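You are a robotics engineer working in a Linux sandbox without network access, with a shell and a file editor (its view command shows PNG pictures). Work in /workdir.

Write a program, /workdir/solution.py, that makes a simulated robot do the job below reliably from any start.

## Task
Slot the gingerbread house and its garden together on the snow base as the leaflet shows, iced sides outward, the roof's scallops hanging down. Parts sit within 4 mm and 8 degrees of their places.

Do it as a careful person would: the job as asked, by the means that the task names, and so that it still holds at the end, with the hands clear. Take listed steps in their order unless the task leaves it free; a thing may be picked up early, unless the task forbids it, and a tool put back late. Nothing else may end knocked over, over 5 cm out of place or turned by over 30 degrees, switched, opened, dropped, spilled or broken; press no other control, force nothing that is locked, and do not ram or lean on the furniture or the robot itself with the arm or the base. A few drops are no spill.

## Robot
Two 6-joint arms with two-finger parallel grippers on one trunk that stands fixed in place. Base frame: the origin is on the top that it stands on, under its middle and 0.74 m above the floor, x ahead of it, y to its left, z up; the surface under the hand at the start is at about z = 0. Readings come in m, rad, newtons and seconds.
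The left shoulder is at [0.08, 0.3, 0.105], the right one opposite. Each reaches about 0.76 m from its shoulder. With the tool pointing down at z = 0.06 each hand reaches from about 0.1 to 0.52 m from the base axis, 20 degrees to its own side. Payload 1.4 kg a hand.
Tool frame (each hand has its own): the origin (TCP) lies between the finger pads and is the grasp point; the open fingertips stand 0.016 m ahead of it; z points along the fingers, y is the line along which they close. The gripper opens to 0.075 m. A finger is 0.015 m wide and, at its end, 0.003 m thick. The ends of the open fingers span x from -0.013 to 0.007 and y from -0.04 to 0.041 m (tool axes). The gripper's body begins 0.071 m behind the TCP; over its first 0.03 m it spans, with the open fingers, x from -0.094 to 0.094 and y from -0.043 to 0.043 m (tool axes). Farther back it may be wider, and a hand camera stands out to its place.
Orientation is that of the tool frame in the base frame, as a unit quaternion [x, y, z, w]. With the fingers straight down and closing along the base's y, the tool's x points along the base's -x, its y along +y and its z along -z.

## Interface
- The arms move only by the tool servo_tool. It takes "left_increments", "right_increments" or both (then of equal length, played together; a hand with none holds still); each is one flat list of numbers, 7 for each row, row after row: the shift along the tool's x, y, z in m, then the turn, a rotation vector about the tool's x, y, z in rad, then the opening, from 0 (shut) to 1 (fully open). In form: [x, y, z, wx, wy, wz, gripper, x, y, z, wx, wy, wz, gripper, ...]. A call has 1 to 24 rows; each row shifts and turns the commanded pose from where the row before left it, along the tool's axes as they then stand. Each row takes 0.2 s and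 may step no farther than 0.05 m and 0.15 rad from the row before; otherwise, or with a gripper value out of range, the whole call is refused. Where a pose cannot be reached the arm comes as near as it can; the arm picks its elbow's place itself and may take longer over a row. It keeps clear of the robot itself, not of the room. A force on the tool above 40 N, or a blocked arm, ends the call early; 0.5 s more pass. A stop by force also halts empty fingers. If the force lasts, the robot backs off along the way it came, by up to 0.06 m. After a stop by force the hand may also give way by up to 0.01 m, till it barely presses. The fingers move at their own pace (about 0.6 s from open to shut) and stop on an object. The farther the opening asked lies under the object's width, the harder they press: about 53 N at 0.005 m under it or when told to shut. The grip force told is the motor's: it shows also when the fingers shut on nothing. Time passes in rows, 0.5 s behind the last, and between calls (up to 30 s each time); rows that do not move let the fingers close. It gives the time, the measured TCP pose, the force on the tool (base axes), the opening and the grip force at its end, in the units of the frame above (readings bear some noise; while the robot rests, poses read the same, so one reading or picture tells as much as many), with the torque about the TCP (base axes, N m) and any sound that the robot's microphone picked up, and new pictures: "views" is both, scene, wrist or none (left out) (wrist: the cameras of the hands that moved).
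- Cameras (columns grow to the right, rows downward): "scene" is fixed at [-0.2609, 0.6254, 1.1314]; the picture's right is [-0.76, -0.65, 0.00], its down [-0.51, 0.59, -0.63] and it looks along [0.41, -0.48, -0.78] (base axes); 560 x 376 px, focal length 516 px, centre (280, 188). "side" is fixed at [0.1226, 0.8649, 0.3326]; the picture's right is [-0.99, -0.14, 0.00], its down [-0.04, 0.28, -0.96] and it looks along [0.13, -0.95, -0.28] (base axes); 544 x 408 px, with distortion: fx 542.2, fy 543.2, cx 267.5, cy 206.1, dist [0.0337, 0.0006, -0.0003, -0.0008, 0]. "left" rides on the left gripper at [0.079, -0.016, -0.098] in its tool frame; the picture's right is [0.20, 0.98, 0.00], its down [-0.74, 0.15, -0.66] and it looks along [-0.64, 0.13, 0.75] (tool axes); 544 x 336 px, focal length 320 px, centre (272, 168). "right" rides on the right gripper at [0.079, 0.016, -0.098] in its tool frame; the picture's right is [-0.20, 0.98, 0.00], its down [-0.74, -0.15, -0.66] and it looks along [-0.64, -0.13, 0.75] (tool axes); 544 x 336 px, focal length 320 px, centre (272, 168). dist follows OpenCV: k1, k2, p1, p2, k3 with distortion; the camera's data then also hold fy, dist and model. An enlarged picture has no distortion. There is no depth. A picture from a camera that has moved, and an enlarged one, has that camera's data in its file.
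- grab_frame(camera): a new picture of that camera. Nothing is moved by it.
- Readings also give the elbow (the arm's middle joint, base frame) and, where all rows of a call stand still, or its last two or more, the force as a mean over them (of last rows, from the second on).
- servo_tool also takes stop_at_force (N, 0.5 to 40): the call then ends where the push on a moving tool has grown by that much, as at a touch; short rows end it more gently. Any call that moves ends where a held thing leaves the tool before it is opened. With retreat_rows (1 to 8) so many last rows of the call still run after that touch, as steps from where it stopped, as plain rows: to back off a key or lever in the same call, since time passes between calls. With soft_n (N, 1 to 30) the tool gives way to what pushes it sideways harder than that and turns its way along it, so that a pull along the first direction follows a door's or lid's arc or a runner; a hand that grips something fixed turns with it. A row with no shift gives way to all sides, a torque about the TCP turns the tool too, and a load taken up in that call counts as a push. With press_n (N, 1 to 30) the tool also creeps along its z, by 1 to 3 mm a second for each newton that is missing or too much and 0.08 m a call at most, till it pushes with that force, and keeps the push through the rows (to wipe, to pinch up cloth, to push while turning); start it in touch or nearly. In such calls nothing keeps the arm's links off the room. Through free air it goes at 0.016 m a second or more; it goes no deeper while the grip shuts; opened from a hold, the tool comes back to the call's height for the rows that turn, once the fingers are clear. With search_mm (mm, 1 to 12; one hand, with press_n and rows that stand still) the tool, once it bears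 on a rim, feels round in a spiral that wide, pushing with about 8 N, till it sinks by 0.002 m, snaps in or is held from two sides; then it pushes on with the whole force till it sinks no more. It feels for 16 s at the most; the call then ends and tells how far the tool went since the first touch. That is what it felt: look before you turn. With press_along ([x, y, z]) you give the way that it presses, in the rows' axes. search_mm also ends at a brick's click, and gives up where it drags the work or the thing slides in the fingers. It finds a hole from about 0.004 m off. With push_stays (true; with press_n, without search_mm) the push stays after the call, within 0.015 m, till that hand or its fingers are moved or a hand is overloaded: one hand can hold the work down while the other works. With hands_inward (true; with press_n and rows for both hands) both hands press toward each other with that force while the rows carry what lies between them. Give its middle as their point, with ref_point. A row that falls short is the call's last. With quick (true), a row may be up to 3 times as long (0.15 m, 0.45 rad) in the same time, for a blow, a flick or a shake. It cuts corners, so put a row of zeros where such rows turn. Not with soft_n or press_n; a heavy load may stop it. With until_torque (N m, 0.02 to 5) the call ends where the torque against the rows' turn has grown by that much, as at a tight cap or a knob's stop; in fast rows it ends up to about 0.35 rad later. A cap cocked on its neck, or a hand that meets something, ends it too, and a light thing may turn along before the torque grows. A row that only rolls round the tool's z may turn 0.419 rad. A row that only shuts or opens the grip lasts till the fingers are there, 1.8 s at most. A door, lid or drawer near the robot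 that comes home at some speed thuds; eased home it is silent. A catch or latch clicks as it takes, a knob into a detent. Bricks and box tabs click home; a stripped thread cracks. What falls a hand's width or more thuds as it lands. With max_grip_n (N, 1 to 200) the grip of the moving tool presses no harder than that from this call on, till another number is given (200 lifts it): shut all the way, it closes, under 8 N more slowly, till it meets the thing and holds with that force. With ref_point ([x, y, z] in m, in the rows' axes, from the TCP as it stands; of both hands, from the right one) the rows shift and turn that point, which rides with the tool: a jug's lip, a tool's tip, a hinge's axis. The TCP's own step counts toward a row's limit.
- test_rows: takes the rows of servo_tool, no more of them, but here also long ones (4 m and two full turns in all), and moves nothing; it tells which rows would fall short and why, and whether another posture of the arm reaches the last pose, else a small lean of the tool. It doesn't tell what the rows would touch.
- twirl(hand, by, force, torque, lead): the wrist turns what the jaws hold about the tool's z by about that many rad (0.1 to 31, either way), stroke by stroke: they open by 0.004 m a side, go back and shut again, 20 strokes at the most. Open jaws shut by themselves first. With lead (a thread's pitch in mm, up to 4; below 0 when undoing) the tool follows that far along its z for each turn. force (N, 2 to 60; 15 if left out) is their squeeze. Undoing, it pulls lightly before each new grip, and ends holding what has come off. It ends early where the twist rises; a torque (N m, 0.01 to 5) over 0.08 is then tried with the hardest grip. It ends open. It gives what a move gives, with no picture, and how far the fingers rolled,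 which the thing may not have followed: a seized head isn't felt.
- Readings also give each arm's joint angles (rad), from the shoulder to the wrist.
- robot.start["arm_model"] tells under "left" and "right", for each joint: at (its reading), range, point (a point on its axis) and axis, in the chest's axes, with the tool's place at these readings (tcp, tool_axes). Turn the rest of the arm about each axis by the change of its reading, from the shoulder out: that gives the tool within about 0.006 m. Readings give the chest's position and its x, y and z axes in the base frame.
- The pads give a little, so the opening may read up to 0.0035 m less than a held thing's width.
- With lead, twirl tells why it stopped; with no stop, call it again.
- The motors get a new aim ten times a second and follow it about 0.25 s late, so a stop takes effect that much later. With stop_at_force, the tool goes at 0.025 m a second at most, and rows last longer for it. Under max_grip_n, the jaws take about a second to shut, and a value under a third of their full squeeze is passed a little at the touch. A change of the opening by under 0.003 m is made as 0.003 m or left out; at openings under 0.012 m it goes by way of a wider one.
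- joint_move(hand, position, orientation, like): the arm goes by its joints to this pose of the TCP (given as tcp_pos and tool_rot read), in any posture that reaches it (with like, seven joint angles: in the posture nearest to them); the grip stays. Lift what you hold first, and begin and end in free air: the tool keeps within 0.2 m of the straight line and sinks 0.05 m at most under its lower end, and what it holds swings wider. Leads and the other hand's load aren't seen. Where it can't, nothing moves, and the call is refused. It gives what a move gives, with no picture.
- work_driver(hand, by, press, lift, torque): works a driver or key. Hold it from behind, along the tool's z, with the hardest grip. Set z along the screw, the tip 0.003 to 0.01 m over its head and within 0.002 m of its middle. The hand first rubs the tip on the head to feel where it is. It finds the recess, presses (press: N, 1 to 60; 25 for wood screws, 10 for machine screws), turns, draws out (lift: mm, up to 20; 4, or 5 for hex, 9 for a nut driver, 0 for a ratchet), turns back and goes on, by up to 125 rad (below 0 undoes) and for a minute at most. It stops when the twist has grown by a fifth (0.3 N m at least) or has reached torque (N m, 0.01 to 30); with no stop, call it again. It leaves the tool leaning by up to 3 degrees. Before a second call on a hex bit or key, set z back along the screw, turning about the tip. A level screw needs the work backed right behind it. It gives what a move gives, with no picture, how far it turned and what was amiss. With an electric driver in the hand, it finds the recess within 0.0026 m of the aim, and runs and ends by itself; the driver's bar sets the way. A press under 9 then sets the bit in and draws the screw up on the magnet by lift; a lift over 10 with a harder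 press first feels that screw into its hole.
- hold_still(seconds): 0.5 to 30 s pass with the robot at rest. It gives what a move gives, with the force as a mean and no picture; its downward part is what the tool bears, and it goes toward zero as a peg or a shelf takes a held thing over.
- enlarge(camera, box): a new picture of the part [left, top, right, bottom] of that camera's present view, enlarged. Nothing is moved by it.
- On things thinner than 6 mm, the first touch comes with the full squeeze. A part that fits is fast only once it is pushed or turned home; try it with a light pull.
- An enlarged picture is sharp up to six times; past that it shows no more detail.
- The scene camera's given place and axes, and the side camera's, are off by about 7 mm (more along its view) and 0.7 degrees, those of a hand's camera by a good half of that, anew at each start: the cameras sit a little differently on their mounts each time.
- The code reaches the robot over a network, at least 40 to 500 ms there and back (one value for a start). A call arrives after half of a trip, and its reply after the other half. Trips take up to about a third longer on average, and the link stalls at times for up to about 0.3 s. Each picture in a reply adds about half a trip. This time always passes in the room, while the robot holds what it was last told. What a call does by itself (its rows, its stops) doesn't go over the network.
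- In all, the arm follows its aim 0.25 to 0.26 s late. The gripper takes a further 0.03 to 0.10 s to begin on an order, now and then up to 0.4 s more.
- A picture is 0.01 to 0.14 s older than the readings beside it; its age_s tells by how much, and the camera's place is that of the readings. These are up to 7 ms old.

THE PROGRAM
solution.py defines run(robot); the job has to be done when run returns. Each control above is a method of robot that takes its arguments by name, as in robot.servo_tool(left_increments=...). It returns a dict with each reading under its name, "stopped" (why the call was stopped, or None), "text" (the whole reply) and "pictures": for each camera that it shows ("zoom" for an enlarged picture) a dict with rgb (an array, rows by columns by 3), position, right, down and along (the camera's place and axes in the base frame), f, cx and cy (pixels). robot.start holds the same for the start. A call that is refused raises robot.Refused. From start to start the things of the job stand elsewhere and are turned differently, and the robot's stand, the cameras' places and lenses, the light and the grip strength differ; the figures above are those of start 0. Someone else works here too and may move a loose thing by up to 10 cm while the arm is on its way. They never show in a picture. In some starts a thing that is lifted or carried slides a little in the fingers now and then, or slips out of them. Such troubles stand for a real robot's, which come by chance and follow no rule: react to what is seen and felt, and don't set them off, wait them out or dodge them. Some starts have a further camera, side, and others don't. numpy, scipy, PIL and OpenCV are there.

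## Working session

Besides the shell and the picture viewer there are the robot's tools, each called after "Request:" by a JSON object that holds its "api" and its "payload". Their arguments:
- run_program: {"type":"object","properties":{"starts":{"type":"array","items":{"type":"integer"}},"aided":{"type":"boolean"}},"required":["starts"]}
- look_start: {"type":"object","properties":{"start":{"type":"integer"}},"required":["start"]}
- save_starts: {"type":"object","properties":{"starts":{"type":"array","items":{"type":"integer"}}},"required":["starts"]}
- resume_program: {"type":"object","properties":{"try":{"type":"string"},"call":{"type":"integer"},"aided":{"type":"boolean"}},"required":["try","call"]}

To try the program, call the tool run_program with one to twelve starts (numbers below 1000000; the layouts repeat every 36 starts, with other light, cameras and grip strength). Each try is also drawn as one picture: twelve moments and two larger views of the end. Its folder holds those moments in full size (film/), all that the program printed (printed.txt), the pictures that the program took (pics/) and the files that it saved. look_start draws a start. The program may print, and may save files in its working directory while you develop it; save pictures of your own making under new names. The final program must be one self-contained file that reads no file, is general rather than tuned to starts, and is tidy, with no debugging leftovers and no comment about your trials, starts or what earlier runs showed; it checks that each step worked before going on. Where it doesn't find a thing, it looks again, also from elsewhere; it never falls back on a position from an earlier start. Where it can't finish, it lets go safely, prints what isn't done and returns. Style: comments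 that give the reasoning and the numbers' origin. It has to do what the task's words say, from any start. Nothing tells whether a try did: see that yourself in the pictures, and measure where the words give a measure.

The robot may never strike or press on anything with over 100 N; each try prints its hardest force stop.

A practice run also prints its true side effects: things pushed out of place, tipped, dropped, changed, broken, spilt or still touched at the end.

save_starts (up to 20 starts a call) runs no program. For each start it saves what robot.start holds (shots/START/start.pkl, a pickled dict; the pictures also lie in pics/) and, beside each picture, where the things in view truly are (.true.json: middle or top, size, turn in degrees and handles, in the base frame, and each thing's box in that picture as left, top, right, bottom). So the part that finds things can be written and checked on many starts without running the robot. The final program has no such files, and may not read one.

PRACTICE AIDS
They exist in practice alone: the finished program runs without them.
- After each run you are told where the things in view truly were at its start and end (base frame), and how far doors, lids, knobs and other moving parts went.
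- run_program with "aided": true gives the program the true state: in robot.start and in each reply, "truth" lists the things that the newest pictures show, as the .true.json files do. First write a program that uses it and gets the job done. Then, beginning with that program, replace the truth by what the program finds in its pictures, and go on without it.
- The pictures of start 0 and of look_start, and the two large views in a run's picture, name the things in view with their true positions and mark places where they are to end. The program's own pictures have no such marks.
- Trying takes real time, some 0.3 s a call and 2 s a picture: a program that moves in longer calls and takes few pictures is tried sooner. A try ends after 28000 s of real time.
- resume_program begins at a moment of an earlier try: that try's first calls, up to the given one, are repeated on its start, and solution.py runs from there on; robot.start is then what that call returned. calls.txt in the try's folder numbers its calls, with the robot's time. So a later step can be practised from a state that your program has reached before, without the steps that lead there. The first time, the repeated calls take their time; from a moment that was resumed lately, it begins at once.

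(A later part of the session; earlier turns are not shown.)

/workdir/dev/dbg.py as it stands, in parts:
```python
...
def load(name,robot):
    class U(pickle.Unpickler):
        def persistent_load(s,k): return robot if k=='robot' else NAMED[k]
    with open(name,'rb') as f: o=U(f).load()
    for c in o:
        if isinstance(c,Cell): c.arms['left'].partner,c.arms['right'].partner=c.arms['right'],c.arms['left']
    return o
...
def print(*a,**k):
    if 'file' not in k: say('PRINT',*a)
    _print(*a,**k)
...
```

```bash
cd /workdir/dev; cat vision.py
```

```text
from shape import *
#--
# ---------------------------------------------------------------------------------------------------------------
# Seeing: a model's edges are fitted to a picture's, and its colours are voted on.
# ---------------------------------------------------------------------------------------------------------------
SEEN = 0.45  # a fit is believed from this share of edges on; chance gives up to about 0.35


class Thing:
    """A shape at a pose in the kit's frame. A rough thing only hides others; its edges are not fitted."""

    def __init__(self, name, shape, T=None, rough=False):
        self.name, self.shape, self.rough = name, shape, rough
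        self.T = np.eye(4) if T is None else T


class View:
    """A picture. Its camera sits at `eye` on the thing `mount`."""

    def __init__(self, picture, mount, eye=np.eye(4)):
        self.mount, self.eye, self.rgb = mount, eye, picture['rgb']
        self.f, self.c = picture['f'], np.array([picture['cx'], picture['cy']]) - 0.5
        self.size = np.array(self.rgb.shape[1::-1])
        if picture.get('dist') is not None:
            lens = np.array([[self.f, 0, self.c[0]], [0, picture.get('fy', self.f), self.c[1]], [0, 0, 1]])
            self.rgb = cv2.undistort(self.rgb, lens, np.array(picture['dist']), None, lens * [[1] * 3, [1, self.f / lens[1, 1], 1], [1] * 3])
        self.log = np.log(self.rgb.astype(np.float32) + 12)

    @property
    def T(self):
        return self.mount.T @ self.eye

    def fix(self):
        """Takes the camera off its mount, so that the picture stays good when the arm has gone on."""
        self.mount, self.eye = Thing('camera', None, self.T), np.eye(4)
        return self

    def project(self, points):
        p = move(inv(self.T), points)
        return p[..., :2] / np.maximum(p[..., 2:], 1e-4) * self.f + self.c, p[..., 2]

    def rays(self, pixels):
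        d = np.concatenate([(pixels - self.c) / self.f, np.ones_like(pixels[..., :1])], -1)
        return d @ self.T[:3, :3].T

    def sample(self, pixels, blur=0.0):
        image = cv2.GaussianBlur(self.log, (0, 0), blur) if blur else self.log
        return cv2.remap(image, pixels.astype(np.float32), None, cv2.INTER_LINEAR, borderMode=cv2.BORDER_REPLICATE)


def camera_pose(picture):
    return pose(Rot.from_matrix(np.array([picture['right'], picture['down'], picture['along']]).T).as_matrix(),
                picture['position'])


class Caster:
    """Tells for any pixels of a view which thing is seen there, how far off and in about what colour."""

    def __init__(self, view, things):
        self.view = view
        eye = inv(view.T)
        quads, colours, owners, unknown = [], [], [], []
        for k, thing in enumerate(things):
            shape = thing.shape
            up = shape.normals @ thing.T[2, :3]
            quads.append(move(eye @ thing.T, shape.quads))
            # The light comes from above: upright faces get about 0.6 of the brightness of level ones.
            colours.append(LOG_COLOUR[shape.materials] + np.log(0.6 + 0.4 * np.sqrt(np.maximum(up, 0)) + 0.15 * np.minimum(up, 0))[:, None])
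            owners.append(np.full(len(up), k))
            unknown.append(shape.materials == UNKNOWN)
        q = np.concatenate(quads)
        normal = np.cross(q[:, 2] - q[:, 0], q[:, 3] - q[:, 1])
        offset = np.einsum('ij,ij->i', normal, q[:, 0])
        ahead = q[..., 2] > 1e-3
        px = q[..., :2] / np.maximum(q[..., 2:], 1e-3) * view.f + view.c
        low = np.where(ahead.all(1)[:, None], px.min(1), -1e9)
        high = np.where(ahead.all(1)[:, None], px.max(1), 1e9)
        keep = (offset < -1e-14) & ahead.any(1) & (high > -20).all(1) & (low < view.size + 20).all(1)
        q, self.low, self.high = q[keep], low[keep], high[keep]
        self.planes = np.concatenate([np.cross(np.roll(q, -1, 1), q), (normal[keep] / offset[keep, None])[:, None]], 1)
        self.colours = np.vstack([np.concatenate(colours)[keep], LOG_COLOUR[MATERIALS.index('table')]])
        self.owners = np.append(np.concatenate(owners)[keep], -1)
        self.unknown = np.append(np.concatenate(unknown)[keep], False)

    def cast(self, pixels):
        """Face (-1 for none) and depth for each pixel. Pixels are taken tile by tile, with the faces near the tile."""
        flat = pixels.reshape(-1, 2)
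        rays = np.c_[(flat - self.view.c) / self.view.f, np.ones(len(flat))]
        face, depth = np.full(len(flat), -1), np.full(len(flat), 9.0)
        tile = (np.floor(flat / 40) @ (1, 1000)).astype(int)
        order = np.argsort(tile, kind='stable')
        for group in np.split(order, np.nonzero(np.diff(tile[order]))[0] + 1) if len(flat) else []:
            near = np.nonzero((self.high >= flat[group].min(0)).all(1) & (self.low <= flat[group].max(0)).all(1))[0]
            if len(near):
                d = (self.planes[near].reshape(-1, 3) @ rays[group].T).reshape(len(near), 5, -1)
                nearness = np.where(d[:, :4].min(1) >= -1e-13, d[:, 4], 0)
                best, value = nearness.argmax(0), nearness.max(0)
                face[group] = np.where(value > 0, near[best], -1)
                depth[group] = 1 / np.maximum(value, 1 / 9)
        return face.reshape(pixels.shape[:-1]), depth.reshape(pixels.shape[:-1])


class Probes:
    """Points on the visible edges. Across each, the colours that the model predicts are slid along the picture's;
    `score` holds how well they agree at each offset. Comparing logarithms less their mean drops light and colour cast."""
    STEP, HALF = 0.5, 7

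    def __init__(self, view, things, reach, scale=1.0, dense=(), most=500):
        self.view, self.scale = view, scale
        caster = Caster(view, things)
        points, along, owner = self.edge_points(view, things, scale, dense)
        px, z = view.project(points)
        keep = (z > 0.02) & (px > 4 * scale).all(1) & (px < view.size - 1 - 4 * scale).all(1)
        points, along, owner, px, z = points[keep], along[keep], owner[keep], px[keep], z[keep]
        tangent = view.project(points + 1e-4 * along)[0] - px
        normal = tangent[:, ::-1] * (1, -1) / np.maximum(np.linalg.norm(tangent, axis=1), 1e-12)[:, None]
        depth = caster.cast(px[:, None] + normal[:, None] * np.array([-0.02, 0.02])[:, None])[1]
        seen = np.nonzero(depth.min(1) > z - 0.0012)[0]
        special = np.isin(owner[seen], [k for k, thing in enumerate(things) if thing in dense])
        seen = np.concatenate([part[np.linspace(0, len(part) - 1, min(most, len(part))).astype(int)]
                               for part in (seen[special], seen[~special])])
        points, owner, px, normal = points[seen], owner[seen], px[seen], normal[seen]

        fine = (np.arange(-2 * self.HALF - 5, 2 * self.HALF + 5) + 0.5) * self.STEP * scale / 2
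        faces = caster.cast(px[:, None] + normal[:, None] * fine[:, None])[0]
        blur = np.exp(-0.5 * ((fine - np.arange(-self.HALF, self.HALF + 1)[:, None] * self.STEP * scale) / (0.75 * scale)) ** 2)
        # Light is blurred before the camera's gamma of 2.2, so the brighter side of an edge spreads.
        template = np.log((blur / blur.sum(1)[:, None]) @ np.exp(2.2 * caster.colours[faces])) / 2.2
        template = self.emphasise(template - template.mean(1, keepdims=True))
        strength = np.sqrt((template ** 2).sum(2).mean(1))
        keep = (strength > 0.03) & ~caster.unknown[faces].any(1)
        self.owner, self.px, self.normal = owner[keep], px[keep], normal[keep]
        template, strength = template[keep], strength[keep]
        self.things = things
        self.local = points[keep]
        for k in np.unique(self.owner):
            self.local[self.owner == k] = move(inv(things[k].T), self.local[self.owner == k])

        self.count = int(np.ceil(reach / (self.STEP * scale)))
        self.offsets = np.arange(-self.count, self.count + 1) * self.STEP * scale
        self.score = np.zeros((len(self.px), len(self.offsets)))
        if len(self.px):
            s = np.arange(-self.count - self.HALF, self.count + self.HALF + 1) * self.STEP * scale
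            line = self.px[:, None] + self.normal[:, None] * s[:, None]
            aside = self.normal[:, None, ::-1] * (1, -1) * scale
            seen = sum(view.sample(line + k * aside, 0.5 * scale if scale > 1 else 0) for k in (-1, 0, 1)) / 3
            window = np.lib.stride_tricks.sliding_window_view(self.emphasise(seen), 2 * self.HALF + 1, axis=1)
            window = window - window.mean(3, keepdims=True)
            norms = [np.sqrt((part ** 2).sum(2).mean(1))[:, None] + 1e-9 for part in (template[..., :1], template[..., 1:])]
            products = np.einsum('ndcw,nwc->ndc', window, template) / window.shape[3]
            bright, hue = products[..., 0] / norms[0], products[..., 1:].sum(2) / norms[1]
            # A shadow may turn the step in brightness round. That is forgiven where the hue tells the sides apart, but
            # then the hue's step has to be there. An edge far fainter than the model's, or than the grain, counts little.
            hued = np.minimum(norms[1] / 0.15, 1)
            energy = (window ** 2).sum(2).mean(2) - hued * np.minimum(bright, 0) ** 2 + (0.02 + 0.2 * strength[:, None]) ** 2
            self.score = np.hypot(np.maximum(bright, 0), np.maximum(hue, 0)) / np.sqrt(energy)
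            self.score *= 1 - 0.6 * hued * np.clip(1 - 2 * hue / norms[1], 0, 1)

    @staticmethod
    def emphasise(log_rgb):
        """Brightness and two axes of hue. Shade changes brightness more than hue, so brightness gets half the weight."""
        return log_rgb @ np.array([[0.29, 0.71, 0.41], [0.29, 0, -0.82], [0.29, -0.71, 0.41]])

    @staticmethod
    def edge_points(view, things, scale, dense):
        points, along, owner = [np.zeros((0, 3))], [np.zeros((0, 3))], [np.zeros(0, int)]
        for k, thing in enumerate(things):
            shape = thing.shape
            if thing.rough or not len(shape.edges):
                continue
            sight = move(inv(thing.T), view.T[:3, 3]) - shape.edges.mean(1)
            distance = np.linalg.norm(sight, axis=1)
            facing = np.einsum('esk,ek->es', shape.sides, sight) / distance[:, None]
            flat = np.einsum('ek,ek->e', shape.sides[:, 0], shape.sides[:, 1]) > 0.999
            shown = np.choose(shape.kinds, [facing.max(1) > np.where(flat, 0.25, 0.01), facing.prod(1) < 0, facing.min(1) > 0.2])
            a, d = shape.edges[shown, 0], np.diff(shape.edges[shown], axis=1)[:, 0]
            length = np.linalg.norm(np.cross(d, sight[shown]), axis=1) / distance[shown] ** 2 * view.f
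            n = np.where(length > 2 * scale, np.ceil(length / ((3 if thing in dense else 6) * scale)), 0).astype(int)
            edge = np.repeat(np.arange(len(n)), n)
            share = (np.arange(n.sum()) - np.repeat(np.cumsum(n) - n, n) + 0.5) / n[edge]
            points.append(move(thing.T, a[edge] + share[:, None] * d[edge]))
            along.append(d[edge] / np.linalg.norm(d[edge], axis=1)[:, None] @ thing.T[:3, :3].T)
            owner.append(np.full(len(edge), k))
        return np.concatenate(points), np.concatenate(along), np.concatenate(owner)

    def linearise(self, free):
        """Where the points now lie along their lines, and how that changes with a small move of each free thing."""
        world = np.empty_like(self.local)
        for k in np.unique(self.owner):
            world[self.owner == k] = move(self.things[k].T, self.local[self.owner == k])
        view = self.view
        px, z = view.project(world)
        gradient = np.c_[self.normal * view.f, -np.einsum('ij,ij->i', self.normal, px - view.c)] / z[:, None]
        gradient = gradient @ view.T[:3, :3].T
        J = np.zeros((len(px), 6 * len(free)))
        for k, thing in enumerate(free):
            rows = np.ones(len(px), bool) if thing is view.mount else \
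                self.owner == (self.things.index(thing) if thing in self.things else -1)
            g = gradient[rows] @ thing.T[:3, :3] * (-1 if thing is view.mount else 1)
            J[rows, 6 * k:6 * k + 6] = np.c_[g, np.cross(move(inv(thing.T), world[rows]), g)]
        return np.einsum('ij,ij->i', self.normal, px - self.px), J

    def peaks(self, at, spread):
        """For each point the best match near `at`: its offset and its score."""
        s = self.score
        is_peak = np.zeros(s.shape, bool)
        is_peak[:, 1:-1] = (s[:, 1:-1] >= s[:, :-2]) & (s[:, 1:-1] > s[:, 2:])
        merit = is_peak * s ** 4 / (1 + ((self.offsets - at[:, None]) / spread) ** 2)
        best = np.clip(merit.argmax(1), 1, s.shape[1] - 2)
        rows = np.arange(len(s))
        a, b, c = s[rows, best - 1], s[rows, best], s[rows, best + 1]
        shift = np.clip(0.5 * (a - c) / np.minimum(a - 2 * b + c, -1e-9), -0.5, 0.5)
        return self.offsets[best] + shift * self.STEP * self.scale, b * is_peak[rows, best]


class Tie:
    """What is known beforehand: `thing` lies at T in the frame of `base` (None: the kit's), give or take
    `spread` (m and rad, along and about the axes of the frame `about`, given in the thing's own)."""

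    def __init__(self, thing, base, T, spread, about=np.eye(4)):
        self.thing, self.base, self.T, self.about = thing, base, T, about
        self.weight = np.diag(1 / np.array(spread)) if np.ndim(spread) == 1 else np.linalg.inv(np.linalg.cholesky(spread))

    def linearise(self, free):
        expected = (self.T if self.base is None else self.base.T @ self.T) @ self.about
        frame = self.thing.T @ self.about
        J = np.zeros((6, 6 * len(free)))
        for k, thing in enumerate(free):
            if thing is self.thing or thing is self.base:
                J[:, 6 * k:6 * k + 6] = adjoint(inv(frame) @ thing.T) * (1 if thing is self.thing else -1)
        return self.weight @ twist(inv(expected) @ frame), self.weight @ J


class Fit:
    """Moves the things and cameras that have ties till the model's edges lie on the pictures' edges.
    `scenes` pairs each view with the things that it may show."""

    def __init__(self, scenes, ties):
        self.scenes, self.ties, self.free = scenes, ties, [tie.thing for tie in ties]
        self.random = np.random.default_rng(0)
        self.probes, self.covariance = [], None

    def prior(self):
        terms = [tie.linearise(self.free) for tie in self.ties]
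        return np.concatenate([t[0] for t in terms]), np.vstack([t[1] for t in terms])

    def step(self, change):
        for k, thing in enumerate(self.free):
            thing.T = thing.T @ screw(change[6 * k:6 * k + 6])

    def probe(self, reaches):
        self.probes = [Probes(view, things, max(reach, 5), max(1.0, reach / 12), self.free)
                       for (view, things), reach in zip(self.scenes, reaches)]

    def search(self, rounds=5, tries=600):
        """Draws poses from the prior and narrows in on those whose edges score best, to get past false minima."""
        r, P = self.prior()
        covariance = np.linalg.inv(P.T @ P)
        lines = [(p, *p.linearise(self.free)) for p in self.probes if len(p.px)]
        mean = np.zeros(len(covariance))
        best = mean
        for k in range(rounds):
            draws = mean + self.random.standard_normal((tries, len(mean))) @ np.linalg.cholesky(covariance).T
            draws[0] = best
            total = -1.5 * ((r + draws @ P.T) ** 2).sum(1)
            for p, at, J in lines:
                width = max(1, 2 * (rounds - k) - 1)
                table = cv2.blur(cv2.dilate(p.score ** 4, np.ones((1, width))), (width, 1))
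                index = np.clip(np.rint((at + draws @ J.T) / (p.STEP * p.scale)).astype(int) + p.count, 0, 2 * p.count)
                total += table[np.arange(len(at)), index].sum(1)
            elite = draws[np.argsort(-total)[:tries // 15]]
            best, mean = elite[0], elite.mean(0)
            covariance = 0.15 * covariance + np.cov(elite.T)
        self.step(best)

    def descend(self, spreads):
        for spread in spreads:
            r, P = self.prior()
            H, g = P.T @ P, P.T @ r
            for p in self.probes:
                if len(p.px):
                    at, J = p.linearise(self.free)
                    found, score = p.peaks(at, spread * p.scale)
                    # Neighbouring points share their errors, so each counts as good to a whole pixel only.
                    w = score ** 4 / (1 + ((found - at) / (spread * p.scale)) ** 2) ** 2 / p.scale ** 2
                    H += J.T @ (J * w[:, None])
                    g += J.T @ (w * (at - found))
            self.covariance = np.linalg.inv(H)
            self.step(-self.covariance @ g)

    def run(self):
        """Goes from coarse to fine, beginning with as many pixels as the ties leave the edges free to be off."""
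        self.probe(np.zeros(len(self.scenes)))
        P = self.prior()[1]
        covariance = np.linalg.inv(P.T @ P)
        slopes = [p.linearise(self.free)[1] for p in self.probes]
        reaches = np.array([np.percentile(np.sqrt(np.sum(J @ covariance * J, 1)), 90) if len(J) else 0 for J in slopes])
        reaches = np.minimum(2.5 * reaches, 60)
        while reaches.max() > 6:
            self.probe(reaches)
            self.search()
            self.descend((2.5, 2, 1.5, 1.2))
            reaches /= 2.5
            if reaches.max() <= 6:
                self.probe(reaches)
        self.descend((2, 1.5, 1, 0.8, 0.7, 0.7))
        return self

    def support(self, thing=None, view=None):
        """What share of the points in sight on the thing (None: on all that is not free) lies on an edge in the
        pictures. Five more points count as misses, since a handful proves nothing."""
        good = [np.zeros(5)]
        for p in self.probes:
            if len(p.px) and view in (None, p.view):
                at = p.linearise([])[0]
                found, score = p.peaks(at, 1.0)
                mine = np.array([t is thing if thing else t not in self.free for t in p.things])[p.owner]
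                good.append(((score > 0.65) & (np.abs(found - at) < 1.2))[mine])
        return np.concatenate(good).mean()

    def spread(self, thing):
        """The covariance of a free thing's pose."""
        k = 6 * self.free.index(thing)
        return self.covariance[k:k + 6, k:k + 6]


def fit_part(scenes, focus, ties=()):
    """A fit in which one part matters, whose tie is `focus`. If few of its edges are found, it is sought again four
    times as far afield. That finds chance likenesses too, so it has to do clearly better."""
    ties, results = [focus, *ties], []
    before = [tie.thing.T for tie in ties]
    for _ in range(2):
        fit = Fit(scenes, ties).run()
        share = fit.support(focus.thing)
        if share > 0.55 and not results or results and share > max(SEEN, results[0][1] + 0.15):
            return fit, share
        results.append((fit, share, [tie.thing.T for tie in ties]))
        focus.weight = focus.weight / 4
        for tie, T in zip(ties, before):
            tie.thing.T = T
    fit, share, poses = results[0]
    for tie, T in zip(ties, poses):
        tie.thing.T = T
    return fit, share


class Glance:
    """A picture beside what the model expects in it, to tell by colour what else is there. It works on every other pixel.
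    The first of the things is the room. What lies beyond it, or has no known colour, is left out."""

    def __init__(self, view, things):
        self.view, caster = view, Caster(view, things)
        pixels = np.stack(np.meshgrid(*(np.arange(0.0, n - 1, 2) for n in view.size)), -1)
        faces, depth = caster.cast(pixels)
        hidden = cv2.dilate((caster.unknown[faces] | (faces < 0)).astype(np.uint8), np.ones((5, 5))) > 0
        self.depth = np.where(hidden, 0, depth)
        seen, self.expected = Probes.emphasise(view.sample(pixels, 0.7)), Probes.emphasise(caster.colours[faces])
        # The kit, or the table where little of the kit shows, gives the light's brightness and cast.
        kit = ~hidden & (caster.owners[faces] > 0)
        known = kit if kit.mean() > 0.08 else ~hidden
        self.seen = seen - (np.median((seen - self.expected)[known], axis=0) if known.any() else 0)
        # The model may be a pixel or two off.
        self.misfit = np.min([self.distance(self.seen, np.roll(self.expected, (i, j), (0, 1))) for i in (-1, 1) for j in (-1, 1)], 0)

    @staticmethod
    def distance(seen, colour):
        """A squared distance of colours. Shade and gloss change a colour's brightness and purity much, its hue little."""
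        hue, brighter = colour[..., 1:] @ (1, 1j) + 1e-6, (seen - colour)[..., 0]
        off = (seen - colour)[..., 1:] @ (1, 1j) * np.abs(hue) / hue
        return (brighter / np.where(brighter > 0, 0.45, 0.7)) ** 2 + (off.real / (0.13 + 0.12 * np.abs(hue))) ** 2 + (off.imag / 0.06) ** 2

    def votes(self, spots, poses):
        """For each pose of a shape's spots: the sum of votes (1: it looks like the shape, -1: like what else would be
        there) and their weight, which is about 1 for a shape in full view against another colour."""
        points, normals, materials = spots
        world = move(poses, points)
        px, z = self.view.project(world)
        column, row = np.moveaxis(np.rint(np.clip(px, -2, self.view.size) / 2).astype(int), -1, 0)
        inside = (row >= 0) & (row < len(self.depth)) & (column >= 0) & (column < self.depth.shape[1]) & (z > 0.03)
        pixel = row * inside, column * inside
        sight = self.view.T[:3, 3] - world
        facing = (normals @ np.swapaxes(poses[..., :3, :3], -1, -2) * sight).sum(-1) / np.linalg.norm(sight, axis=-1)
        matt, glossy = (Probes.emphasise(np.log(0.8 * np.exp(LOG_COLOUR[materials]) + white)) for white in (0, 40))
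        weight = 4 * np.maximum(facing, 0) * (inside & (z < self.depth[pixel] + 0.004))
        weight *= np.minimum(self.distance(self.expected[pixel], matt) / 3, 1)
        own = np.minimum(self.distance(self.seen[pixel], matt), self.distance(self.seen[pixel], glossy))
        return (weight * np.tanh((np.minimum(self.misfit[pixel], 9) - own) / 3)).mean(-1), weight.mean(-1)


def vote(glances, spots, poses):
    """The mean vote of several pictures. A vote of 0 counts with them, so that a glimpse doesn't decide."""
    votes, weight = np.sum([glance.votes(spots, poses) for glance in glances], 0)
    return votes / (weight + 1)
```

```bash
cd /workdir/dev; cat dbg.py build.py; ls /workdir/runs | tail -20
```

```text
from job import *
#--
import pickle,time,os,sys,traceback,copy
np.set_printoptions(precision=1,suppress=True,linewidth=220)
LOG=[];NF=[0];T0=time.time()
def say(*a):
    with open('log.txt','a') as f: print('[%d %.0f]'%(CALLS[0],time.time()-T0),*a,file=f)
CALLS=[0];MARK=[0];LIMIT=[330,5400]
class Cap(BaseException): pass
class Rec:
    def __init__(s,robot): s.r=robot;s.start=robot.start;s.Refused=robot.Refused;s.last=None
    def __getattr__(s,n):
        if n.startswith('__'): raise AttributeError(n)
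        def f(**k):
            CALLS[0]+=1
            if CALLS[0]-MARK[0]>LIMIT[0] or time.time()-T0>LIMIT[1]: raise Cap()
            r=getattr(s.r,n)(**k);s.last=r
            LOG.append((CALLS[0],n,k,{a:b for a,b in r.items() if a!='pictures'}))
            if r.get('stopped') or 'sound' in r['text'] or 'heard' in r['text']: say('REPLY',r.get('stopped'),[l for l in r['text'].splitlines() if 'sound' in l or 'heard' in l])
            return r
        return f
def overlay(fit,k=0,scale=1.5):
    p=fit.probes[k];v=p.view
    im=cv2.resize(np.ascontiguousarray(v.rgb[:,:,::-1]),None,fx=scale,fy=scale,interpolation=cv2.INTER_CUBIC)
    if len(p.px):
        at=p.linearise([])[0];found,score=p.peaks(at,1.0)
        good=(score>0.65)&(np.abs(found-at)<1.2)
        for q,g in zip(p.px+p.normal*at[:,None],good):
            cv2.circle(im,tuple(np.rint(((q+0.5)*scale-0.5)*16).astype(int)),14,(0,255,0) if g else (255,0,255),-1,cv2.LINE_AA,4)
    return im
def dump(obj,name):
    class P(pickle.Pickler):
        def persistent_id(s,o):
            if isinstance(o,Rec) or type(o).__name__=='FakeRobot': return 'robot'
            for k,v in NAMED.items():
                if o is v: return k
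        def reducer_override(s,o):
            if type(o) is View: return (_mkview,({k:v for k,v in o.__dict__.items() if k not in('log','mount')},),{'mount':o.mount})
            return NotImplemented
    with open(name,'wb') as f: P(f).dump(obj)
def _mkview(d):
    v=View.__new__(View);v.__dict__.update(d);v.log=np.log(v.rgb.astype(np.float32)+12);return v
NAMED={**{'S_'+k:v for k,v in SHAPES.items()},'POLE':POLE,'ROOM':ROOM,**{'L%d'%k:v for k,v in LINK_SHAPES.items()},**{'c_'+c.__name__:c for c in(Thing,View,Tie,Shape,Arm,Cell,Grasps,Balls,Builder,Place,Leg)},'BLANKET':BLANKET,'mk':_mkview}
def load(name,robot):
    class U(pickle.Unpickler):
        def persistent_load(s,k): return robot if k=='robot' else NAMED[k]
    with open(name,'rb') as f: o=U(f).load()
    for c in o:
        if isinstance(c,Cell): c.arms['left'].partner,c.arms['right'].partner=c.arms['right'],c.arms['left']
    return o
_fit=Cell.fit;FITS=[]
_run=Fit.run
def run_(s): FITS.append(s);return _run(s)
Fit.run=run_
SAVE=[True]
def save_fit(f,n):
    if not SAVE[0]: return
    ims=[overlay(f,i,1.0) for i in range(len(f.probes))];H=max(i.shape[0] for i in ims)
    cv2.imwrite('f%03d.jpg'%n,np.hstack([np.pad(i,((0,H-i.shape[0]),(0,0),(0,0))) for i in ims]))
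def fit_(self,views,focus=None,*a,**k):
    NF[0]+=1
    if SAVE[0]: dump((self,views,(focus,)+a,k),'f%03d.pkl'%NF[0])
    self.scenery();before={arm.hand:arm.tool() for arm in self.arms.values()};seats={h:x.seat for h,x in self.arms.items()}
    del FITS[:];t=time.time();r=_fit(self,views,focus,*a,**k)
    f=FITS[-1] if len(FITS)>1 and abs(FITS[-1].support(focus.thing)-r)<1e-9 else FITS[0]
    s='fit %d %.1fs x%d%s share %.2f'%(NF[0],time.time()-t,len(FITS),'W' if f is not FITS[0] else '',r)
    for v in views: s+=' | %s f%.0f %.2f d%s'%(v.mount.name,v.f,f.support(view=v),twist(inv(before[v.mount.name])@v.mount.T)*1e3 if v.mount.name in before else '')
    for th in f.free:
        if th.name in SHAPES: s+='\n      %s %.2f at %s sd %s'%(th.name,f.support(th),show(th.T),np.sqrt(np.diag(f.spread(th)))*1e3)
    for h,x in self.arms.items():
        if x.held:
            d=twist(x.seat@inv(seats[h]))*1e3;s+=' seat d%s'%d
            if np.linalg.norm(d[:3])>2.5 or abs(d[4])>50: say('SEATJUMP',NF[0],d,'share %.2f'%r)
    say(s);save_fit(f,NF[0])
    return r
_polish=Cell.polish
def polish_(self,focus,snaps):
    NF[0]+=1;del FITS[:];r=_polish(self,focus,snaps)
    f=FITS[-1] if len(FITS)>1 and abs(FITS[-1].support(focus.thing)-r)<1e-9 else FITS[0]
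    say('polish',NF[0],focus.thing.name,'%.2f'%r,'x%d'%len(FITS),show(focus.thing.T));save_fit(f,NF[0]);return r
def show(T): return '%s %s'%(T[:3,3]*1e3,Rot.from_matrix(T[:3,:3]).as_euler('xyz',degrees=True))
def install(): Cell.fit=fit_;Cell.polish=polish_
def checkpoint(obj,tag):
    dump((CALLS[0],obj),'c_%s.pkl'%tag);say('CHECKPOINT',tag,'call',CALLS[0])
def resume(path,robot):
    n,obj=load(path,robot);MARK[0]=CALLS[0]=n;return obj
def onethread():
    import ctypes,warnings,resource
    warnings.showwarning=lambda m,c,f,l,*a: say('WARN',m,l)
    say({k:v for k,v in os.environ.items() if 'THREAD' in k},os.cpu_count())
    cv2.setNumThreads(1)
        lib=ctypes.CDLL(path)
        for n in ('scipy_openblas_set_num_threads64_','scipy_openblas_set_num_threads','openblas_set_num_threads64_','openblas_set_num_threads'):
            if hasattr(lib,n): getattr(lib,n)(1)
_print=print
def print(*a,**k):
    if 'file' not in k: say('PRINT',*a)
    _print(*a,**k)
def guarded(main):
    def run(robot):
        install();onethread()
        try: main(Rec(robot))
        except Cap: say('CAP');print('CAP')
        except Exception: say(traceback.format_exc());print(traceback.format_exc()[-600:])
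        say('END cpu %.0f'%time.process_time())
        pickle.dump(LOG,open('calls.pkl','wb'))
    return run

def trace(cls,*names):
    for n in names:
        def wrap(f,n=n):
            def g(self,*a,**k):
                c=CALLS[0]
                try: r=f(self,*a,**k)
                except Exception as e:
                    say('  !',n,type(e).__name__,[getattr(x,'name',x) for x in e.args]);raise
                arm=self if isinstance(self,Arm) else a[0] if a and isinstance(a[0],Arm) else a[0].arm if a and isinstance(a[0],Leg) else None
                t=''
                if arm is not None:
                    t=arm.hand+' tcp '+show(arm.tool())+' open %.1f F%.1f'%(arm.opening*1e3,arm.squeeze)
                    if arm.held and PLACE:
                        P=arm.tool()@arm.seat;G=PLACE[0].goal();tips=TIPS[PLACE[0].kind]
                        t=arm.hand[0]+' tips %s rot %s F%.1f f%s'%(np.array2string(((move(P,tips)-move(G,tips))*1e3).ravel()),np.degrees(twist(P@inv(G))[3:]),arm.squeeze,arm.force)
                elif a and isinstance(a[0],Thing): t=a[0].name+' '+show(a[0].T)
                elif a and isinstance(a[0],Place): t=a[0].name+' '+(show(a[0].part.T) if a[0].part else 'EMPTY')
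                out='' if r is None or isinstance(r,(dict,Fit,View)) else r.name if isinstance(r,Place) else '%.2f'%r if isinstance(r,float) else r
                if n=='spot': out='%.2f %s'%(r[0],show(r[1]));t=a[0].name
                if isinstance(r,Leg): out='%s %s -> %s grasp %s w%.0f'%(r.arm.hand,show(r.part.T),r.place.name+' '+show(r.place.T),show(r.grasp),r.width*1e3)
                say('  >',n,'(%d)'%(CALLS[0]-c),t,out)
                return r
            return g
        setattr(cls,n,wrap(getattr(cls,n)))
PLACE=[]
def full_trace():
    trace(Builder,'next_leg','approach','take','look','bring','insert','deliver','inspect','confirm','fill','spot','find','likeness','review')
    trace(Arm,'pinch','dip')
    s0=Arm.slide
    def slide(s,T,*a):
        r=s0(s,T,*a);m=np.linalg.norm((s.tool()-T)[:3,3])
        if m>.004: say('SLIDEMISS %.1f'%(m*1e3),s.hand,s.held and s.held.name,s.force)
        return r
    Arm.slide=slide
    b0=Builder.bring
    def bring(s,leg,place): PLACE[:]=[place];return b0(s,leg,place)
    Builder.bring=bring
    c0=Builder.carry
    def carry(s,leg): del PLACE[:];return c0(s,leg)
    Builder.carry=carry
    f0=Builder.fill
    def fill(s,place):
        MARK[0]=CALLS[0];say('=====',place.name);checkpoint((s,),'%02d'%s.places.index(place));return f0(s,place)
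    Builder.fill=fill
import sys,re
mods=['kin','shape','vision','model','arm','plan','cell','job']+sys.argv[1:]
head='''from contextlib import contextmanager, suppress

import cv2
import numpy as np
from scipy.sparse.csgraph import dijkstra
from scipy.spatial.distance import cdist
from scipy.spatial.transform import Rotation as Rot
'''
out=head
for m in mods:
    s=open(f'/workdir/dev/{m}.py').read()
    out+='\n\n'+s.split('#--\n',1)[1].strip('\n')+'\n'
open('/workdir/solution.py','w').write(out)
print(len(out.splitlines()),'lines')
044_start4
045_start4
046_start4
047_start4
048_start4
049_start0
049_start11
049_start16
049_start2
049_start3
049_start7
050_start0
050_start16
050_start2
051_start0
051_start1
051_start16
051_start2
051_start4
051_start5
```

```bash
cd /workdir/runs; grep -l "max_grip_n" */calls.txt | head -40; echo; cat /tmp/pin2.py; python3 /tmp/pin2.py 051 2>&1 | tail -60 | cut -c1-200
```

```text
import sys,glob,re,pickle,collections
for d in sorted(sum((glob.glob(f'/workdir/runs/{a}_start*') for a in sys.argv[1:]),[])):
    L={n:(k,r) for n,name,k,r in pickle.load(open(d+'/calls.pkl','rb')) if name=='servo_tool'};kind=None;out=[]
    for l in open(d+'/log.txt'):
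        m=re.match(r'\[(\d+) .*> pinch \(1\) (\w+) .*open ([\d.]+) F([\d.]+)',l)
        if m and float(m[3])>12 and float(m[4])>2.5:
            n=int(m[1]);h=m[2];rows=L[n][0][h+'_increments'];p=L[max(k for k in L if k<n)];nx=L[min(k for k in L if k>n)][1]
            out.append('%s n%d was %.1f(ask %.1f) ask %.2f,%.2f -> %s F%s dt%.2f then %.1f F%.1f'%(h[0],n,p[1][h+'_opening']*1e3,p[0][h+'_increments'][-1]*75,rows[6]*75,rows[13]*75,m[3],m[4],L[n][1]['t']-p[1]['t'],nx[h+'_opening']*1e3,nx[h+'_finger_force']))
    print(d[-10:]);print('\n'.join('  '+o for o in out))
051_start0
  l n496 was 49.9(ask 50.0) ask 34.90,36.20 -> 35.6 F14.5 dt1.50 then 35.6 F14.8
  r n552 was 31.7(ask 32.0) ask 14.70,16.00 -> 15.7 F49.5 dt1.40 then 15.7 F49.0
  r n599 was 31.9(ask 32.0) ask 15.90,17.20 -> 16.4 F3.3 dt1.30 then 16.4 F3.1
  r n655 was 31.7(ask 32.0) ask 15.70,17.00 -> 16.0 F13.1 dt1.50 then 16.0 F13.5
  r n699 was 32.0(ask 32.0) ask 16.00,17.30 -> 16.6 F3.0 dt1.10 then 16.6 F2.7
051_start1
  l n504 was 50.0(ask 50.0) ask 35.00,36.30 -> 35.2 F14.1 dt1.50 then 35.2 F14.2
  r n568 was 31.6(ask 32.0) ask 15.60,16.90 -> 16.2 F15.3 dt1.70 then 16.0 F15.5
  r n607 was 31.8(ask 32.0) ask 15.80,17.10 -> 16.2 F14.3 dt1.50 then 16.2 F14.0
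  r n673 was 32.4(ask 32.0) ask 15.40,16.70 -> 16.2 F16.2 dt1.80 then 16.2 F16.4
  r n726 was 31.6(ask 32.0) ask 14.60,15.90 -> 16.0 F15.5 dt1.80 then 16.0 F15.8
  r n777 was 35.0(ask 34.0) ask 19.00,20.30 -> 19.6 F15.0 dt1.80 then 19.6 F16.4
51_start16
  l n464 was 50.0(ask 50.0) ask 35.00,36.30 -> 35.7 F4.3 dt1.20 then 35.7 F4.3
  r n520 was 32.5(ask 32.0) ask 16.50,17.80 -> 16.8 F2.6 dt1.10 then 16.8 F2.0
  r n565 was 31.8(ask 32.0) ask 15.80,17.10 -> 16.2 F3.1 dt1.20 then 16.2 F3.4
  r n619 was 31.6(ask 32.0) ask 15.60,16.90 -> 16.2 F3.8 dt1.30 then 16.2 F3.9
  l n673 was 31.6(ask 32.0) ask 15.60,16.90 -> 16.4 F4.0 dt1.20 then 16.4 F3.6
  l n719 was 32.3(ask 34.0) ask 19.30,20.60 -> 19.9 F3.2 dt1.50 then 33.9 F0.1
  l n721 was 33.9(ask 34.0) ask 18.90,20.20 -> 19.7 F5.4 dt1.20 then 19.7 F5.8
051_start2
  l n411 was 50.0(ask 50.0) ask 35.00,36.30 -> 35.8 F5.2 dt1.30 then 35.8 F4.0
  r n454 was 50.0(ask 50.0) ask 35.00,36.30 -> 35.7 F3.9 dt1.20 then 35.7 F3.5
  r n501 was 31.8(ask 32.0) ask 15.80,17.10 -> 16.4 F2.7 dt1.20 then 16.4 F3.2
  r n560 was 31.6(ask 32.0) ask 15.60,16.90 -> 16.4 F4.2 dt1.30 then 16.4 F3.4
  r n617 was 32.3(ask 34.0) ask 19.30,20.60 -> 19.9 F2.9 dt1.30 then 33.9 F0.1
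  r n619 was 33.9(ask 34.0) ask 18.90,20.20 -> 19.7 F4.4 dt1.30 then 19.7 F4.8
051_start4
  l n484 was 49.9(ask 50.0) ask 34.90,36.20 -> 35.9 F5.0 dt1.30 then 35.9 F5.2
  r n542 was 31.7(ask 32.0) ask 16.70,18.00 -> 17.4 F3.8 dt1.30 then 16.7 F1.4
  r n582 was 32.1(ask 32.0) ask 16.10,17.40 -> 16.7 F3.0 dt1.30 then 16.7 F3.8
  r n629 was 31.9(ask 32.0) ask 15.90,17.20 -> 16.5 F2.9 dt1.20 then 16.5 F3.4
  l n683 was 34.3(ask 34.0) ask 19.30,20.60 -> 19.6 F15.2 dt1.30 then 19.6 F15.3
051_start5
  l n482 was 50.0(ask 50.0) ask 35.00,36.30 -> 35.9 F4.0 dt1.30 then 35.9 F4.7
  r n542 was 32.1(ask 32.0) ask 16.10,17.40 -> 16.5 F2.8 dt1.30 then 16.5 F3.3
  l n585 was 31.6(ask 32.0) ask 15.60,16.90 -> 16.2 F3.6 dt1.30 then 16.2 F3.4
  r n697 was 32.1(ask 32.0) ask 16.10,17.40 -> 16.2 F13.0 dt1.30 then 16.2 F12.7
  r n767 was 32.1(ask 32.0) ask 15.10,16.40 -> 15.1 F12.4 dt1.60 then 15.1 F12.7
  r n812 was 35.1(ask 34.0) ask 19.10,20.40 -> 20.0 F4.1 dt1.20 then 20.0 F4.4
```

```bash
cd /workdir; grep -n "=====" runs/051_start1/log.txt | head -20; awk '/===== chimney/{f=1} f{print; n++} n>70{exit}' runs/051_start1/log.txt | grep -v "^      " | sed -E 's/ +/ /g; s/\[ /[/g' | cut -c1-230 | head -50
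```

```text
14:[41 79] ===== left wall
66:[108 269] ===== right wall
101:[158 372] ===== window gable
200:[291 678] ===== door gable
263:[356 832] ===== left roof
331:[449 1058] ===== right roof
372:[490 1136] ===== ridge
418:[546 1244] ===== back gumdrop
486:[651 1460] ===== front gumdrop
558:[762 1737] ===== chimney
701:[960 2190] ===== left stick
732:[1006 2283] ===== right stick
762:[1056 2387] ===== tree
794:[1111 2510] ===== man
828:[1159 2613] ===== left fence
862:[1209 2724] ===== right fence
914:[1284 2866] ===== chimney
939:[1301 2902] ===== chimney
[762 1737] ===== chimney
[762 1737] CHECKPOINT 09 call 762
[762 1737] > next_leg (0) chimney EMPTY right [220.4 -332. 8.3] [2.2 -1.2 -134.5] -> chimney [395. 25. 141.3] [0. 0. 0.] grasp [6. -0. 30.4] [180. 30. -0.] w20
[769 1753] fit 122 0.2s x1 share 0.63 | right f320 0.77 d[0.1 0.1 -0.1 -2. -1.6 2.5]
[772 1755] > approach (10) right tcp [202.8 -346.4 63.4] [-179.1 28.6 -135.1] open 35.0 F0.0 
[774 1758] fit 123 0.5s x2 share 0.34 | right f320 0.74 d[0. -0.8 0.1 3.4 0.2 0.4]
[777 1762] > pinch (1) right tcp [213. -336.7 38.1] [-179.1 28.4 -135.3] open 19.6 F15.0 15.00
[778 1765] > take (6) right tcp [213.4 -337.5 52.5] [-179. 28.1 -135.5] open 19.6 F16.4 
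[787 1792] fit 124 2.0s x2 share 0.36 | right f320 0.81 d[-0.6 -1.1 -0.7 -4.9 1.6 -1.3] | left f768 0.42 d[0.4 1.7 0.3 4.8 1.9 1.4] | left f320 0.80 d[0.4 1.7 0.3 4.8 1.9 1.4]
[787 1792] > look (3) r tips [0. -0.1 18.8 -0.1 -0.1 18.8] rot [0. 0.6 0.4] F15.8 f[-3.5 -5.8 -4.4] 
[787 1792] > bring (9) r tips [0. -0.1 18.8 -0.1 -0.1 18.8] rot [0. 0.6 0.4] F15.8 f[-3.5 -5.8 -4.4] 
[788 1796] SLIDEMISS 4.8 right chimney [3.9 4.3 4.2]
[795 1805] fit 125 1.5s x2 share 0.49 | right f320 0.76 d[0. -0.2 0.4 -2.9 1.5 -0.1] | left f768 0.44 d[0.3 0.4 0.1 3. 1.3 0.8] | left f320 0.81 d[0.3 0.4 0.1 3. 1.3 0.8]
[795 1805] > look (3) r tips [-0.6 1.1 6.1 -0.7 1.1 5.9] rot [-0.6 2.5 0.1] F16.1 f[0.6 1.7 0.3] 
[801 1816] fit 126 1.5s x2 share 0.35 | right f320 0.79 d[0.2 -0.3 0. -1.4 1. 0.1] | left f768 0.44 d[0.3 0.1 0.2 2. 1.2 0.3] | left f320 0.82 d[0.3 0.1 0.2 2. 1.2 0.3]
[801 1816] > look (3) r tips [0.3 -0.2 6.4 0.3 -0.2 6.1] rot [-0.9 2.2 0. ] F15.3 f[-0.6 -1.4 -0.5] 
[802 1820] > dip (1) r tips [1.9 0.3 4.7 1.9 0.3 4.2] rot [-1.2 2.2 -0.1] F15.8 f[-2.1 -3.4 1.8] 
[805 1826] fit 127 1.3s x2 share 0.42 | right f320 0.80 d[0.3 -0.4 -1.1 -3.3 -3.2 -1.8] | left f769 0.45 d[-0.6 -0.6 -0. 0.6 1.1 0.3] | left f320 0.81 d[-0.6 -0.6 -0. 0.6 1.1 0.3]
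[805 1826] > look (3) r tips [-0. 0.6 4.8 0. 0.6 4.4] rot [-1.1 3. -0.2] F15.8 f[-2.1 -3.4 1.8] 
[806 1831] SLIDEMISS 4.6 right chimney [4.5 5.3 3.4]
[813 1840] fit 128 1.3s x2 share 0.42 | right f320 0.80 d[0.4 0. 0.3 -1.3 0.3 0.1] | left f769 0.45 d[0.2 0.1 0. 1.4 0.5 -0.1] | left f320 0.83 d[0.2 0.1 0. 1.4 0.5 -0.1]
[813 1840] > look (3) r tips [-0.2 0.2 6.6 -0.3 0.2 6.3] rot [-0.7 2.1 0.2] F16.0 f[0.1 0.9 2. ] 
[816 1846] fit 129 1.3s x2 share 0.42 | right f320 0.78 d[0.4 -0.1 0.3 -0.9 0.5 0. ] | left f768 0.46 d[0.2 0.2 0. 1. 0.2 -0. ] | left f320 0.83 d[0.2 0.2 0. 1. 0.2 -0. ]
[816 1846] > look (3) r tips [-0.2 0.5 6. -0.4 0.5 5.7] rot [-0.7 3.3 0.3] F16.0 f[0.1 0.9 2. ] 
[818 1851] > dip (1) r tips [0.3 -0.4 4. 0.2 -0.4 3.5] rot [-1.1 3.4 0.2] F15.9 f[-1.9 -3. 0.7] 
[821 1858] fit 130 2.7s x2 share 0.29 | right f320 0.78 d[-0.1 -0.4 -1. -2.3 -1.6 -1.3] | left f768 0.47 d[0. -0. 0.1 1.1 0.5 -0.2] | left f320 0.82 d[0. -0. 0.1 1.1 0.5 -0.2]
[821 1858] > look (3) r tips [0.1 -0.3 4. 0. -0.3 3.6] rot [-1.1 3.4 0. ] F15.9 f[-1.9 -3. 0.7] 
[825 1871] fit 131 1.7s x2 share 0.34 | right f320 0.78 d[0.1 -0.5 -0.2 -2.7 -7. -0.6] | left f769 0.44 d[-0.5 -0.6 -0. 0.4 0.8 0.3] | left f320 0.83 d[-0.5 -0.6 -0. 0.4 0.8 0.3]
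[825 1871] > look (3) r tips [-0.1 -0.1 4.8 -0. -0.1 4.9] rot [0.1 -0.4 -0.2] F15.9 f[3.3 4.8 4.7] 
[833 1886] fit 132 2.1s x2 share 0.20 | right f320 0.75 d[-0.1 -0.2 -0.1 -1. -0.5 -0.5] | left f768 0.45 d[-0.4 -0.5 0. 0.5 0.3 0.5] | left f320 0.83 d[-0.4 -0.5 0. 0.5 0.3 0.5]
[833 1886] > look (3) r tips [-0.1 -0.9 11.3 -0.3 -0.9 11.1] rot [-0.5 0.2 0.5] F15.9 f[0.8 0.7 1.3] 
[839 1898] fit 133 1.9s x2 share 0.20 | right f320 0.79 d[0.3 -0.4 -0. -0.1 0.4 -0.2] | left f769 0.46 d[-0.3 -0.4 -0. 0.2 0.3 0.3] | left f320 0.81 d[-0.3 -0.4 -0. 0.2 0.3 0.3]
[839 1898] > look (3) r tips [-0.4 -0.6 11.1 -0.4 -0.6 11.1] rot [-0.2 0.3 0. ] F15.6 f[1.3 2.4 1.4] 
[840 1902] > dip (1) r tips [-0.2 -0.3 4.1 -0.2 -0.3 3.7] rot [-0.9 0.9 0. ] F15.9 f[-1.2 -1.5 2.4] 
[843 1907] fit 134 1.6s x2 share 0.30 | right f320 0.78 d[-0.1 -0.6 -0.9 -2.8 -1.9 0. ] | left f768 0.46 d[-0.3 -0.4 -0. -0. 0.6 0.4] | left f320 0.83 d[-0.3 -0.4 -0. -0. 0.6 0.4]
[843 1907] > look (3) r tips [-0.3 -0.1 4.1 -0.2 -0.1 3.8] rot [-0.9 0.9 -0.2] F15.9 f[-1.2 -1.5 2.4] 
[844 1912] SLIDEMISS 4.1 right chimney [2.7 3.7 4.5]
[847 1920] fit 135 3.3s x2 share 0.27 | right f320 0.77 d[0.3 -0.2 -0.1 -2.1 -7.5 -3.2] | left f768 0.39 d[-0.8 -0.9 -0.1 0.9 0.5 -0.7] | left f320 0.75 d[-0.8 -0.9 -0.1 0.9 0.5 -0.7]
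[847 1920] > look (3) r tips [-0.1 -0.4 4.9 0.1 -0.4 5. ] rot [0.2 -0.4 -0.3] F15.9 f[2.7 3.7 4.5] 
[848 1925] SLIDEMISS 4.2 right chimney [-4. -4.3 -4. ]
[855 1934] fit 136 2.3s x2 share 0.23 | right f320 0.67 d[0.9 0.3 0.1 -0.7 -0.6 -1.6] | left f768 0.41 d[-0.7 -0.9 -0.2 1. 0.6 -0.7] | left f320 0.75 d[-0.7 -0.9 -0.2 1. 0.6 -0.7]
[855 1934] > look (3) r tips [-1.1 -0.8 10.6 -1.2 -0.8 10.4] rot [-0.4 0.4 0.3] F16.1 f[-0.4 0.7 -0.3] 
[866 1955] fit 137 2.0s x2 share 0.20 | right f320 0.70 d[0.6 -0. 0.1 0.1 -1.4 -2.2] | left f764 0.38 d[-0.8 -0.7 -0.4 1. -0.2 -0.8] | left f320 0.72 d[-0.8 -0.7 -0.4 1. -0.2 -0.8]
```

```bash
cd /workdir/runs; cat > /tmp/mg.py <<'E'
import glob,pickle,os
for d in sorted(glob.glob('/workdir/runs/0*')):
    f=d+'/calls.pkl'
    if not os.path.exists(f): continue
    try: L=pickle.load(open(f,'rb'))
    except Exception as e: continue
    out=[]
    for e in L:
        try: n,name,k,r=e
        except Exception: continue
        if isinstance(k,dict) and 'max_grip_n' in k:
            h='left' if 'left_increments' in k else 'right'
            out.append('n%d %s max%.0f g%.2f->%.1f F%.1f'%(n,h[0],k['max_grip_n'],k[h+'_increments'][-1],r[h+'_opening']*1e3,r[h+'_finger_force']))
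    if out: print(os.path.basename(d),len(out),'; '.join(out[:7]))
E
python3 /tmp/mg.py | cut -c1-330; ls | head -60 | tr '\n' ' '; head -5 051_start1/calls.txt
```

```text
014_start0 6 n1 l max3 g0.00->6.8 F2.1; n4 l max5 g0.00->6.8 F5.3; n7 l max7 g0.00->6.8 F5.9; n10 l max8 g0.00->6.8 F6.0; n13 l max10 g0.00->6.8 F6.8; n16 l max12 g0.00->0.0 F41.2
015_start0 1 n1 l max4 g0.00->0.0 F0.3
017_start0 18 n36 l max4 g0.12->6.8 F1.4; n49 l max3 g0.00->11.0 F0.0; n51 l max4 g0.00->6.8 F4.6; n53 l max6 g0.00->6.8 F4.7; n55 l max8 g0.00->0.0 F1.5; n65 l max4 g0.00->11.0 F0.1; n67 l max4 g0.00->6.8 F6.3
018_start0 6 n125 l max1 g0.51->38.3 F0.0; n130 l max2 g0.51->38.2 F0.1; n135 l max4 g0.51->38.0 F0.0; n140 l max7 g0.51->38.0 F0.1; n145 l max10 g0.51->37.8 F0.1; n150 l max15 g0.51->38.0 F0.1
021_start0 108 n31 l max200 g0.67->50.0 F0.1; n41 l max2 g0.60->43.0 F0.0; n45 r max200 g0.32->23.9 F0.1; n57 r max2 g0.20->15.1 F0.0; n59 r max2 g0.20->14.9 F0.0; n61 r max2 g0.20->14.9 F0.1; n63 r max2 g0.20->15.1 F0.1
023_start11 35 n9 l max200 g0.28->20.7 F0.0; n21 l max2 g0.15->10.6 F0.1; n26 l max2 g0.15->10.9 F0.0; n31 l max2 g0.15->11.9 F0.0; n36 l max2 g0.15->10.8 F0.1; n41 l max2 g0.15->10.8 F0.1; n46 l max2 g0.15->10.9 F0.0
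023_start4 13 n9 l max200 g0.28->20.7 F0.1; n21 l max2 g0.15->11.7 F0.0; n26 l max2 g0.15->8.6 F0.0; n30 l max200 g0.28->20.7 F0.1; n43 l max5 g0.15->11.7 F0.1; n48 l max5 g0.15->11.4 F0.1; n53 l max5 g0.15->12.1 F0.0
024_start11 4 n9 l max200 g0.19->13.7 F0.0; n59 l max200 g0.19->14.0 F0.1; n131 l max200 g0.19->14.0 F0.1; n162 l max200 g0.19->14.0 F0.1
024_start4 5 n9 l max200 g0.19->13.6 F0.0; n38 l max200 g0.19->14.1 F0.1; n72 l max200 g0.19->14.1 F0.1; n89 l max200 g0.19->14.1 F0.0; n110 l max200 g0.67->50.4 F0.0
025_start0 12 n38 r max200 g0.19->14.0 F0.0; n58 r max200 g0.19->13.9 F0.0; n78 r max200 g0.19->13.9 F0.0; n98 r max200 g0.19->14.2 F0.1; n118 r max5 g0.19->13.9 F0.1; n138 r max5 g0.19->13.9 F0.0; n158 r max5 g0.53->40.0 F0.0
026_start0 24 n145 l max200 g0.21->15.8 F0.1; n146 l max5 g0.17->11.9 F0.0; n150 l max200 g0.21->15.1 F0.0; n151 l max5 g0.17->11.2 F0.1; n155 l max200 g0.21->15.7 F0.1; n156 l max5 g0.17->12.6 F0.0; n160 l max200 g0.21->15.7 F0.1
027_start4 4 n9 l max200 g0.21->15.6 F0.1; n80 l max200 g0.19->13.9 F0.0; n82 l max200 g0.21->16.7 F0.0; n118 l max200 g0.19->13.9 F0.1
029_start4 5 n92 l max200 g0.19->13.9 F0.1; n94 l max200 g0.23->16.7 F0.1; n222 l max200 g0.19->13.9 F0.1; n224 l max200 g0.23->16.7 F0.1; n352 l max200 g0.19->13.9 F0.1
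002_start1 003_start0 005_start11 006_start11 007_start11 008_start11 008_start18 009_start11 010_start0 010_start11 011_start0 012_start0 013_start0 014_start0 015_start0 016_start0 017_start0 018_start0 019_start0 020_start0 021_start0 022_start0 023_start11 023_start4 024_start11 024_start4 025_start0 026_start0 027_start4 028_start4 029_start4 030_start11 030_start4 031_start4 032_start4 033_start4 034_start4 035_start4 036_start4 037_start4 038_start4 039_start4 040_start4 041_start4 042_start4 043_start4 044_start4 045_start4 046_start4 047_start4 048_start4 049_start0 049_start11 049_start16 049_start2 049_start3 049_start7 050_start0 050_start16 050_start2 1 2.9 s servo_tool
2 3.3 s grab_frame
3 5.8 s servo_tool
4 6.2 s grab_frame
5 9.0 s servo_tool
```

```bash
cd /workdir/runs; cat > /tmp/mg.py <<'E'
import glob,pickle,os
for d in sorted(glob.glob('/workdir/runs/0[123]*')):
    f=d+'/calls.pkl'
    if not os.path.exists(f): continue
    try: L=pickle.load(open(f,'rb'))
    except Exception as e: continue
    out=[];cap={'left':200,'right':200};last={'left':(75,0),'right':(75,0)}
    for e in L:
        try: n,name,k,r=e
        except Exception: continue
        if name!='servo_tool': continue
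        for h in cap:
            if h+'_increments' not in k: continue
            if 'max_grip_n' in k: cap[h]=k['max_grip_n']
            o,F=r[h+'_opening']*1e3,r[h+'_finger_force']
            if cap[h]<200 and last[h][0]>14 and last[h][1]<1 and F>1 and (o>12 or last[h][0]>30): out.append('n%d cap%.0f %.0f ask%.1f->%.1f F%.1f'%(n,cap[h],last[h][0],k[h+'_increments'][-1]*75,o,F))
            last[h]=(o,F)
    if out: print(os.path.basename(d),len(out),'; '.join(out[:14]))
E
python3 /tmp/mg.py | cut -c1-600
```

```text
014_start0 1 n1 cap3 75 ask0.0->6.8 F2.1
018_start0 12 n126 cap1 38 ask0.0->31.0 F4.8; n129 cap1 38 ask0.0->32.2 F1.2; n131 cap2 38 ask0.0->32.4 F1.5; n134 cap2 38 ask0.0->31.0 F5.2; n136 cap4 38 ask0.0->31.0 F7.0; n139 cap4 38 ask0.0->31.0 F6.6; n141 cap7 38 ask0.0->31.0 F9.7; n144 cap7 38 ask0.0->31.0 F10.4; n146 cap10 38 ask0.0->31.0 F10.1; n149 cap10 38 ask0.0->31.0 F7.5; n151 cap15 38 ask0.0->31.0 F9.6; n154 cap15 38 ask0.0->31.0 F9.8
025_start0 4 n162 cap5 40 ask0.0->8.8 F27.0; n182 cap5 40 ask0.0->9.4 F8.6; n202 cap5 75 ask0.0->9.4 F6.9; n262 cap10 40 ask0.0->8.8 F21.2
```

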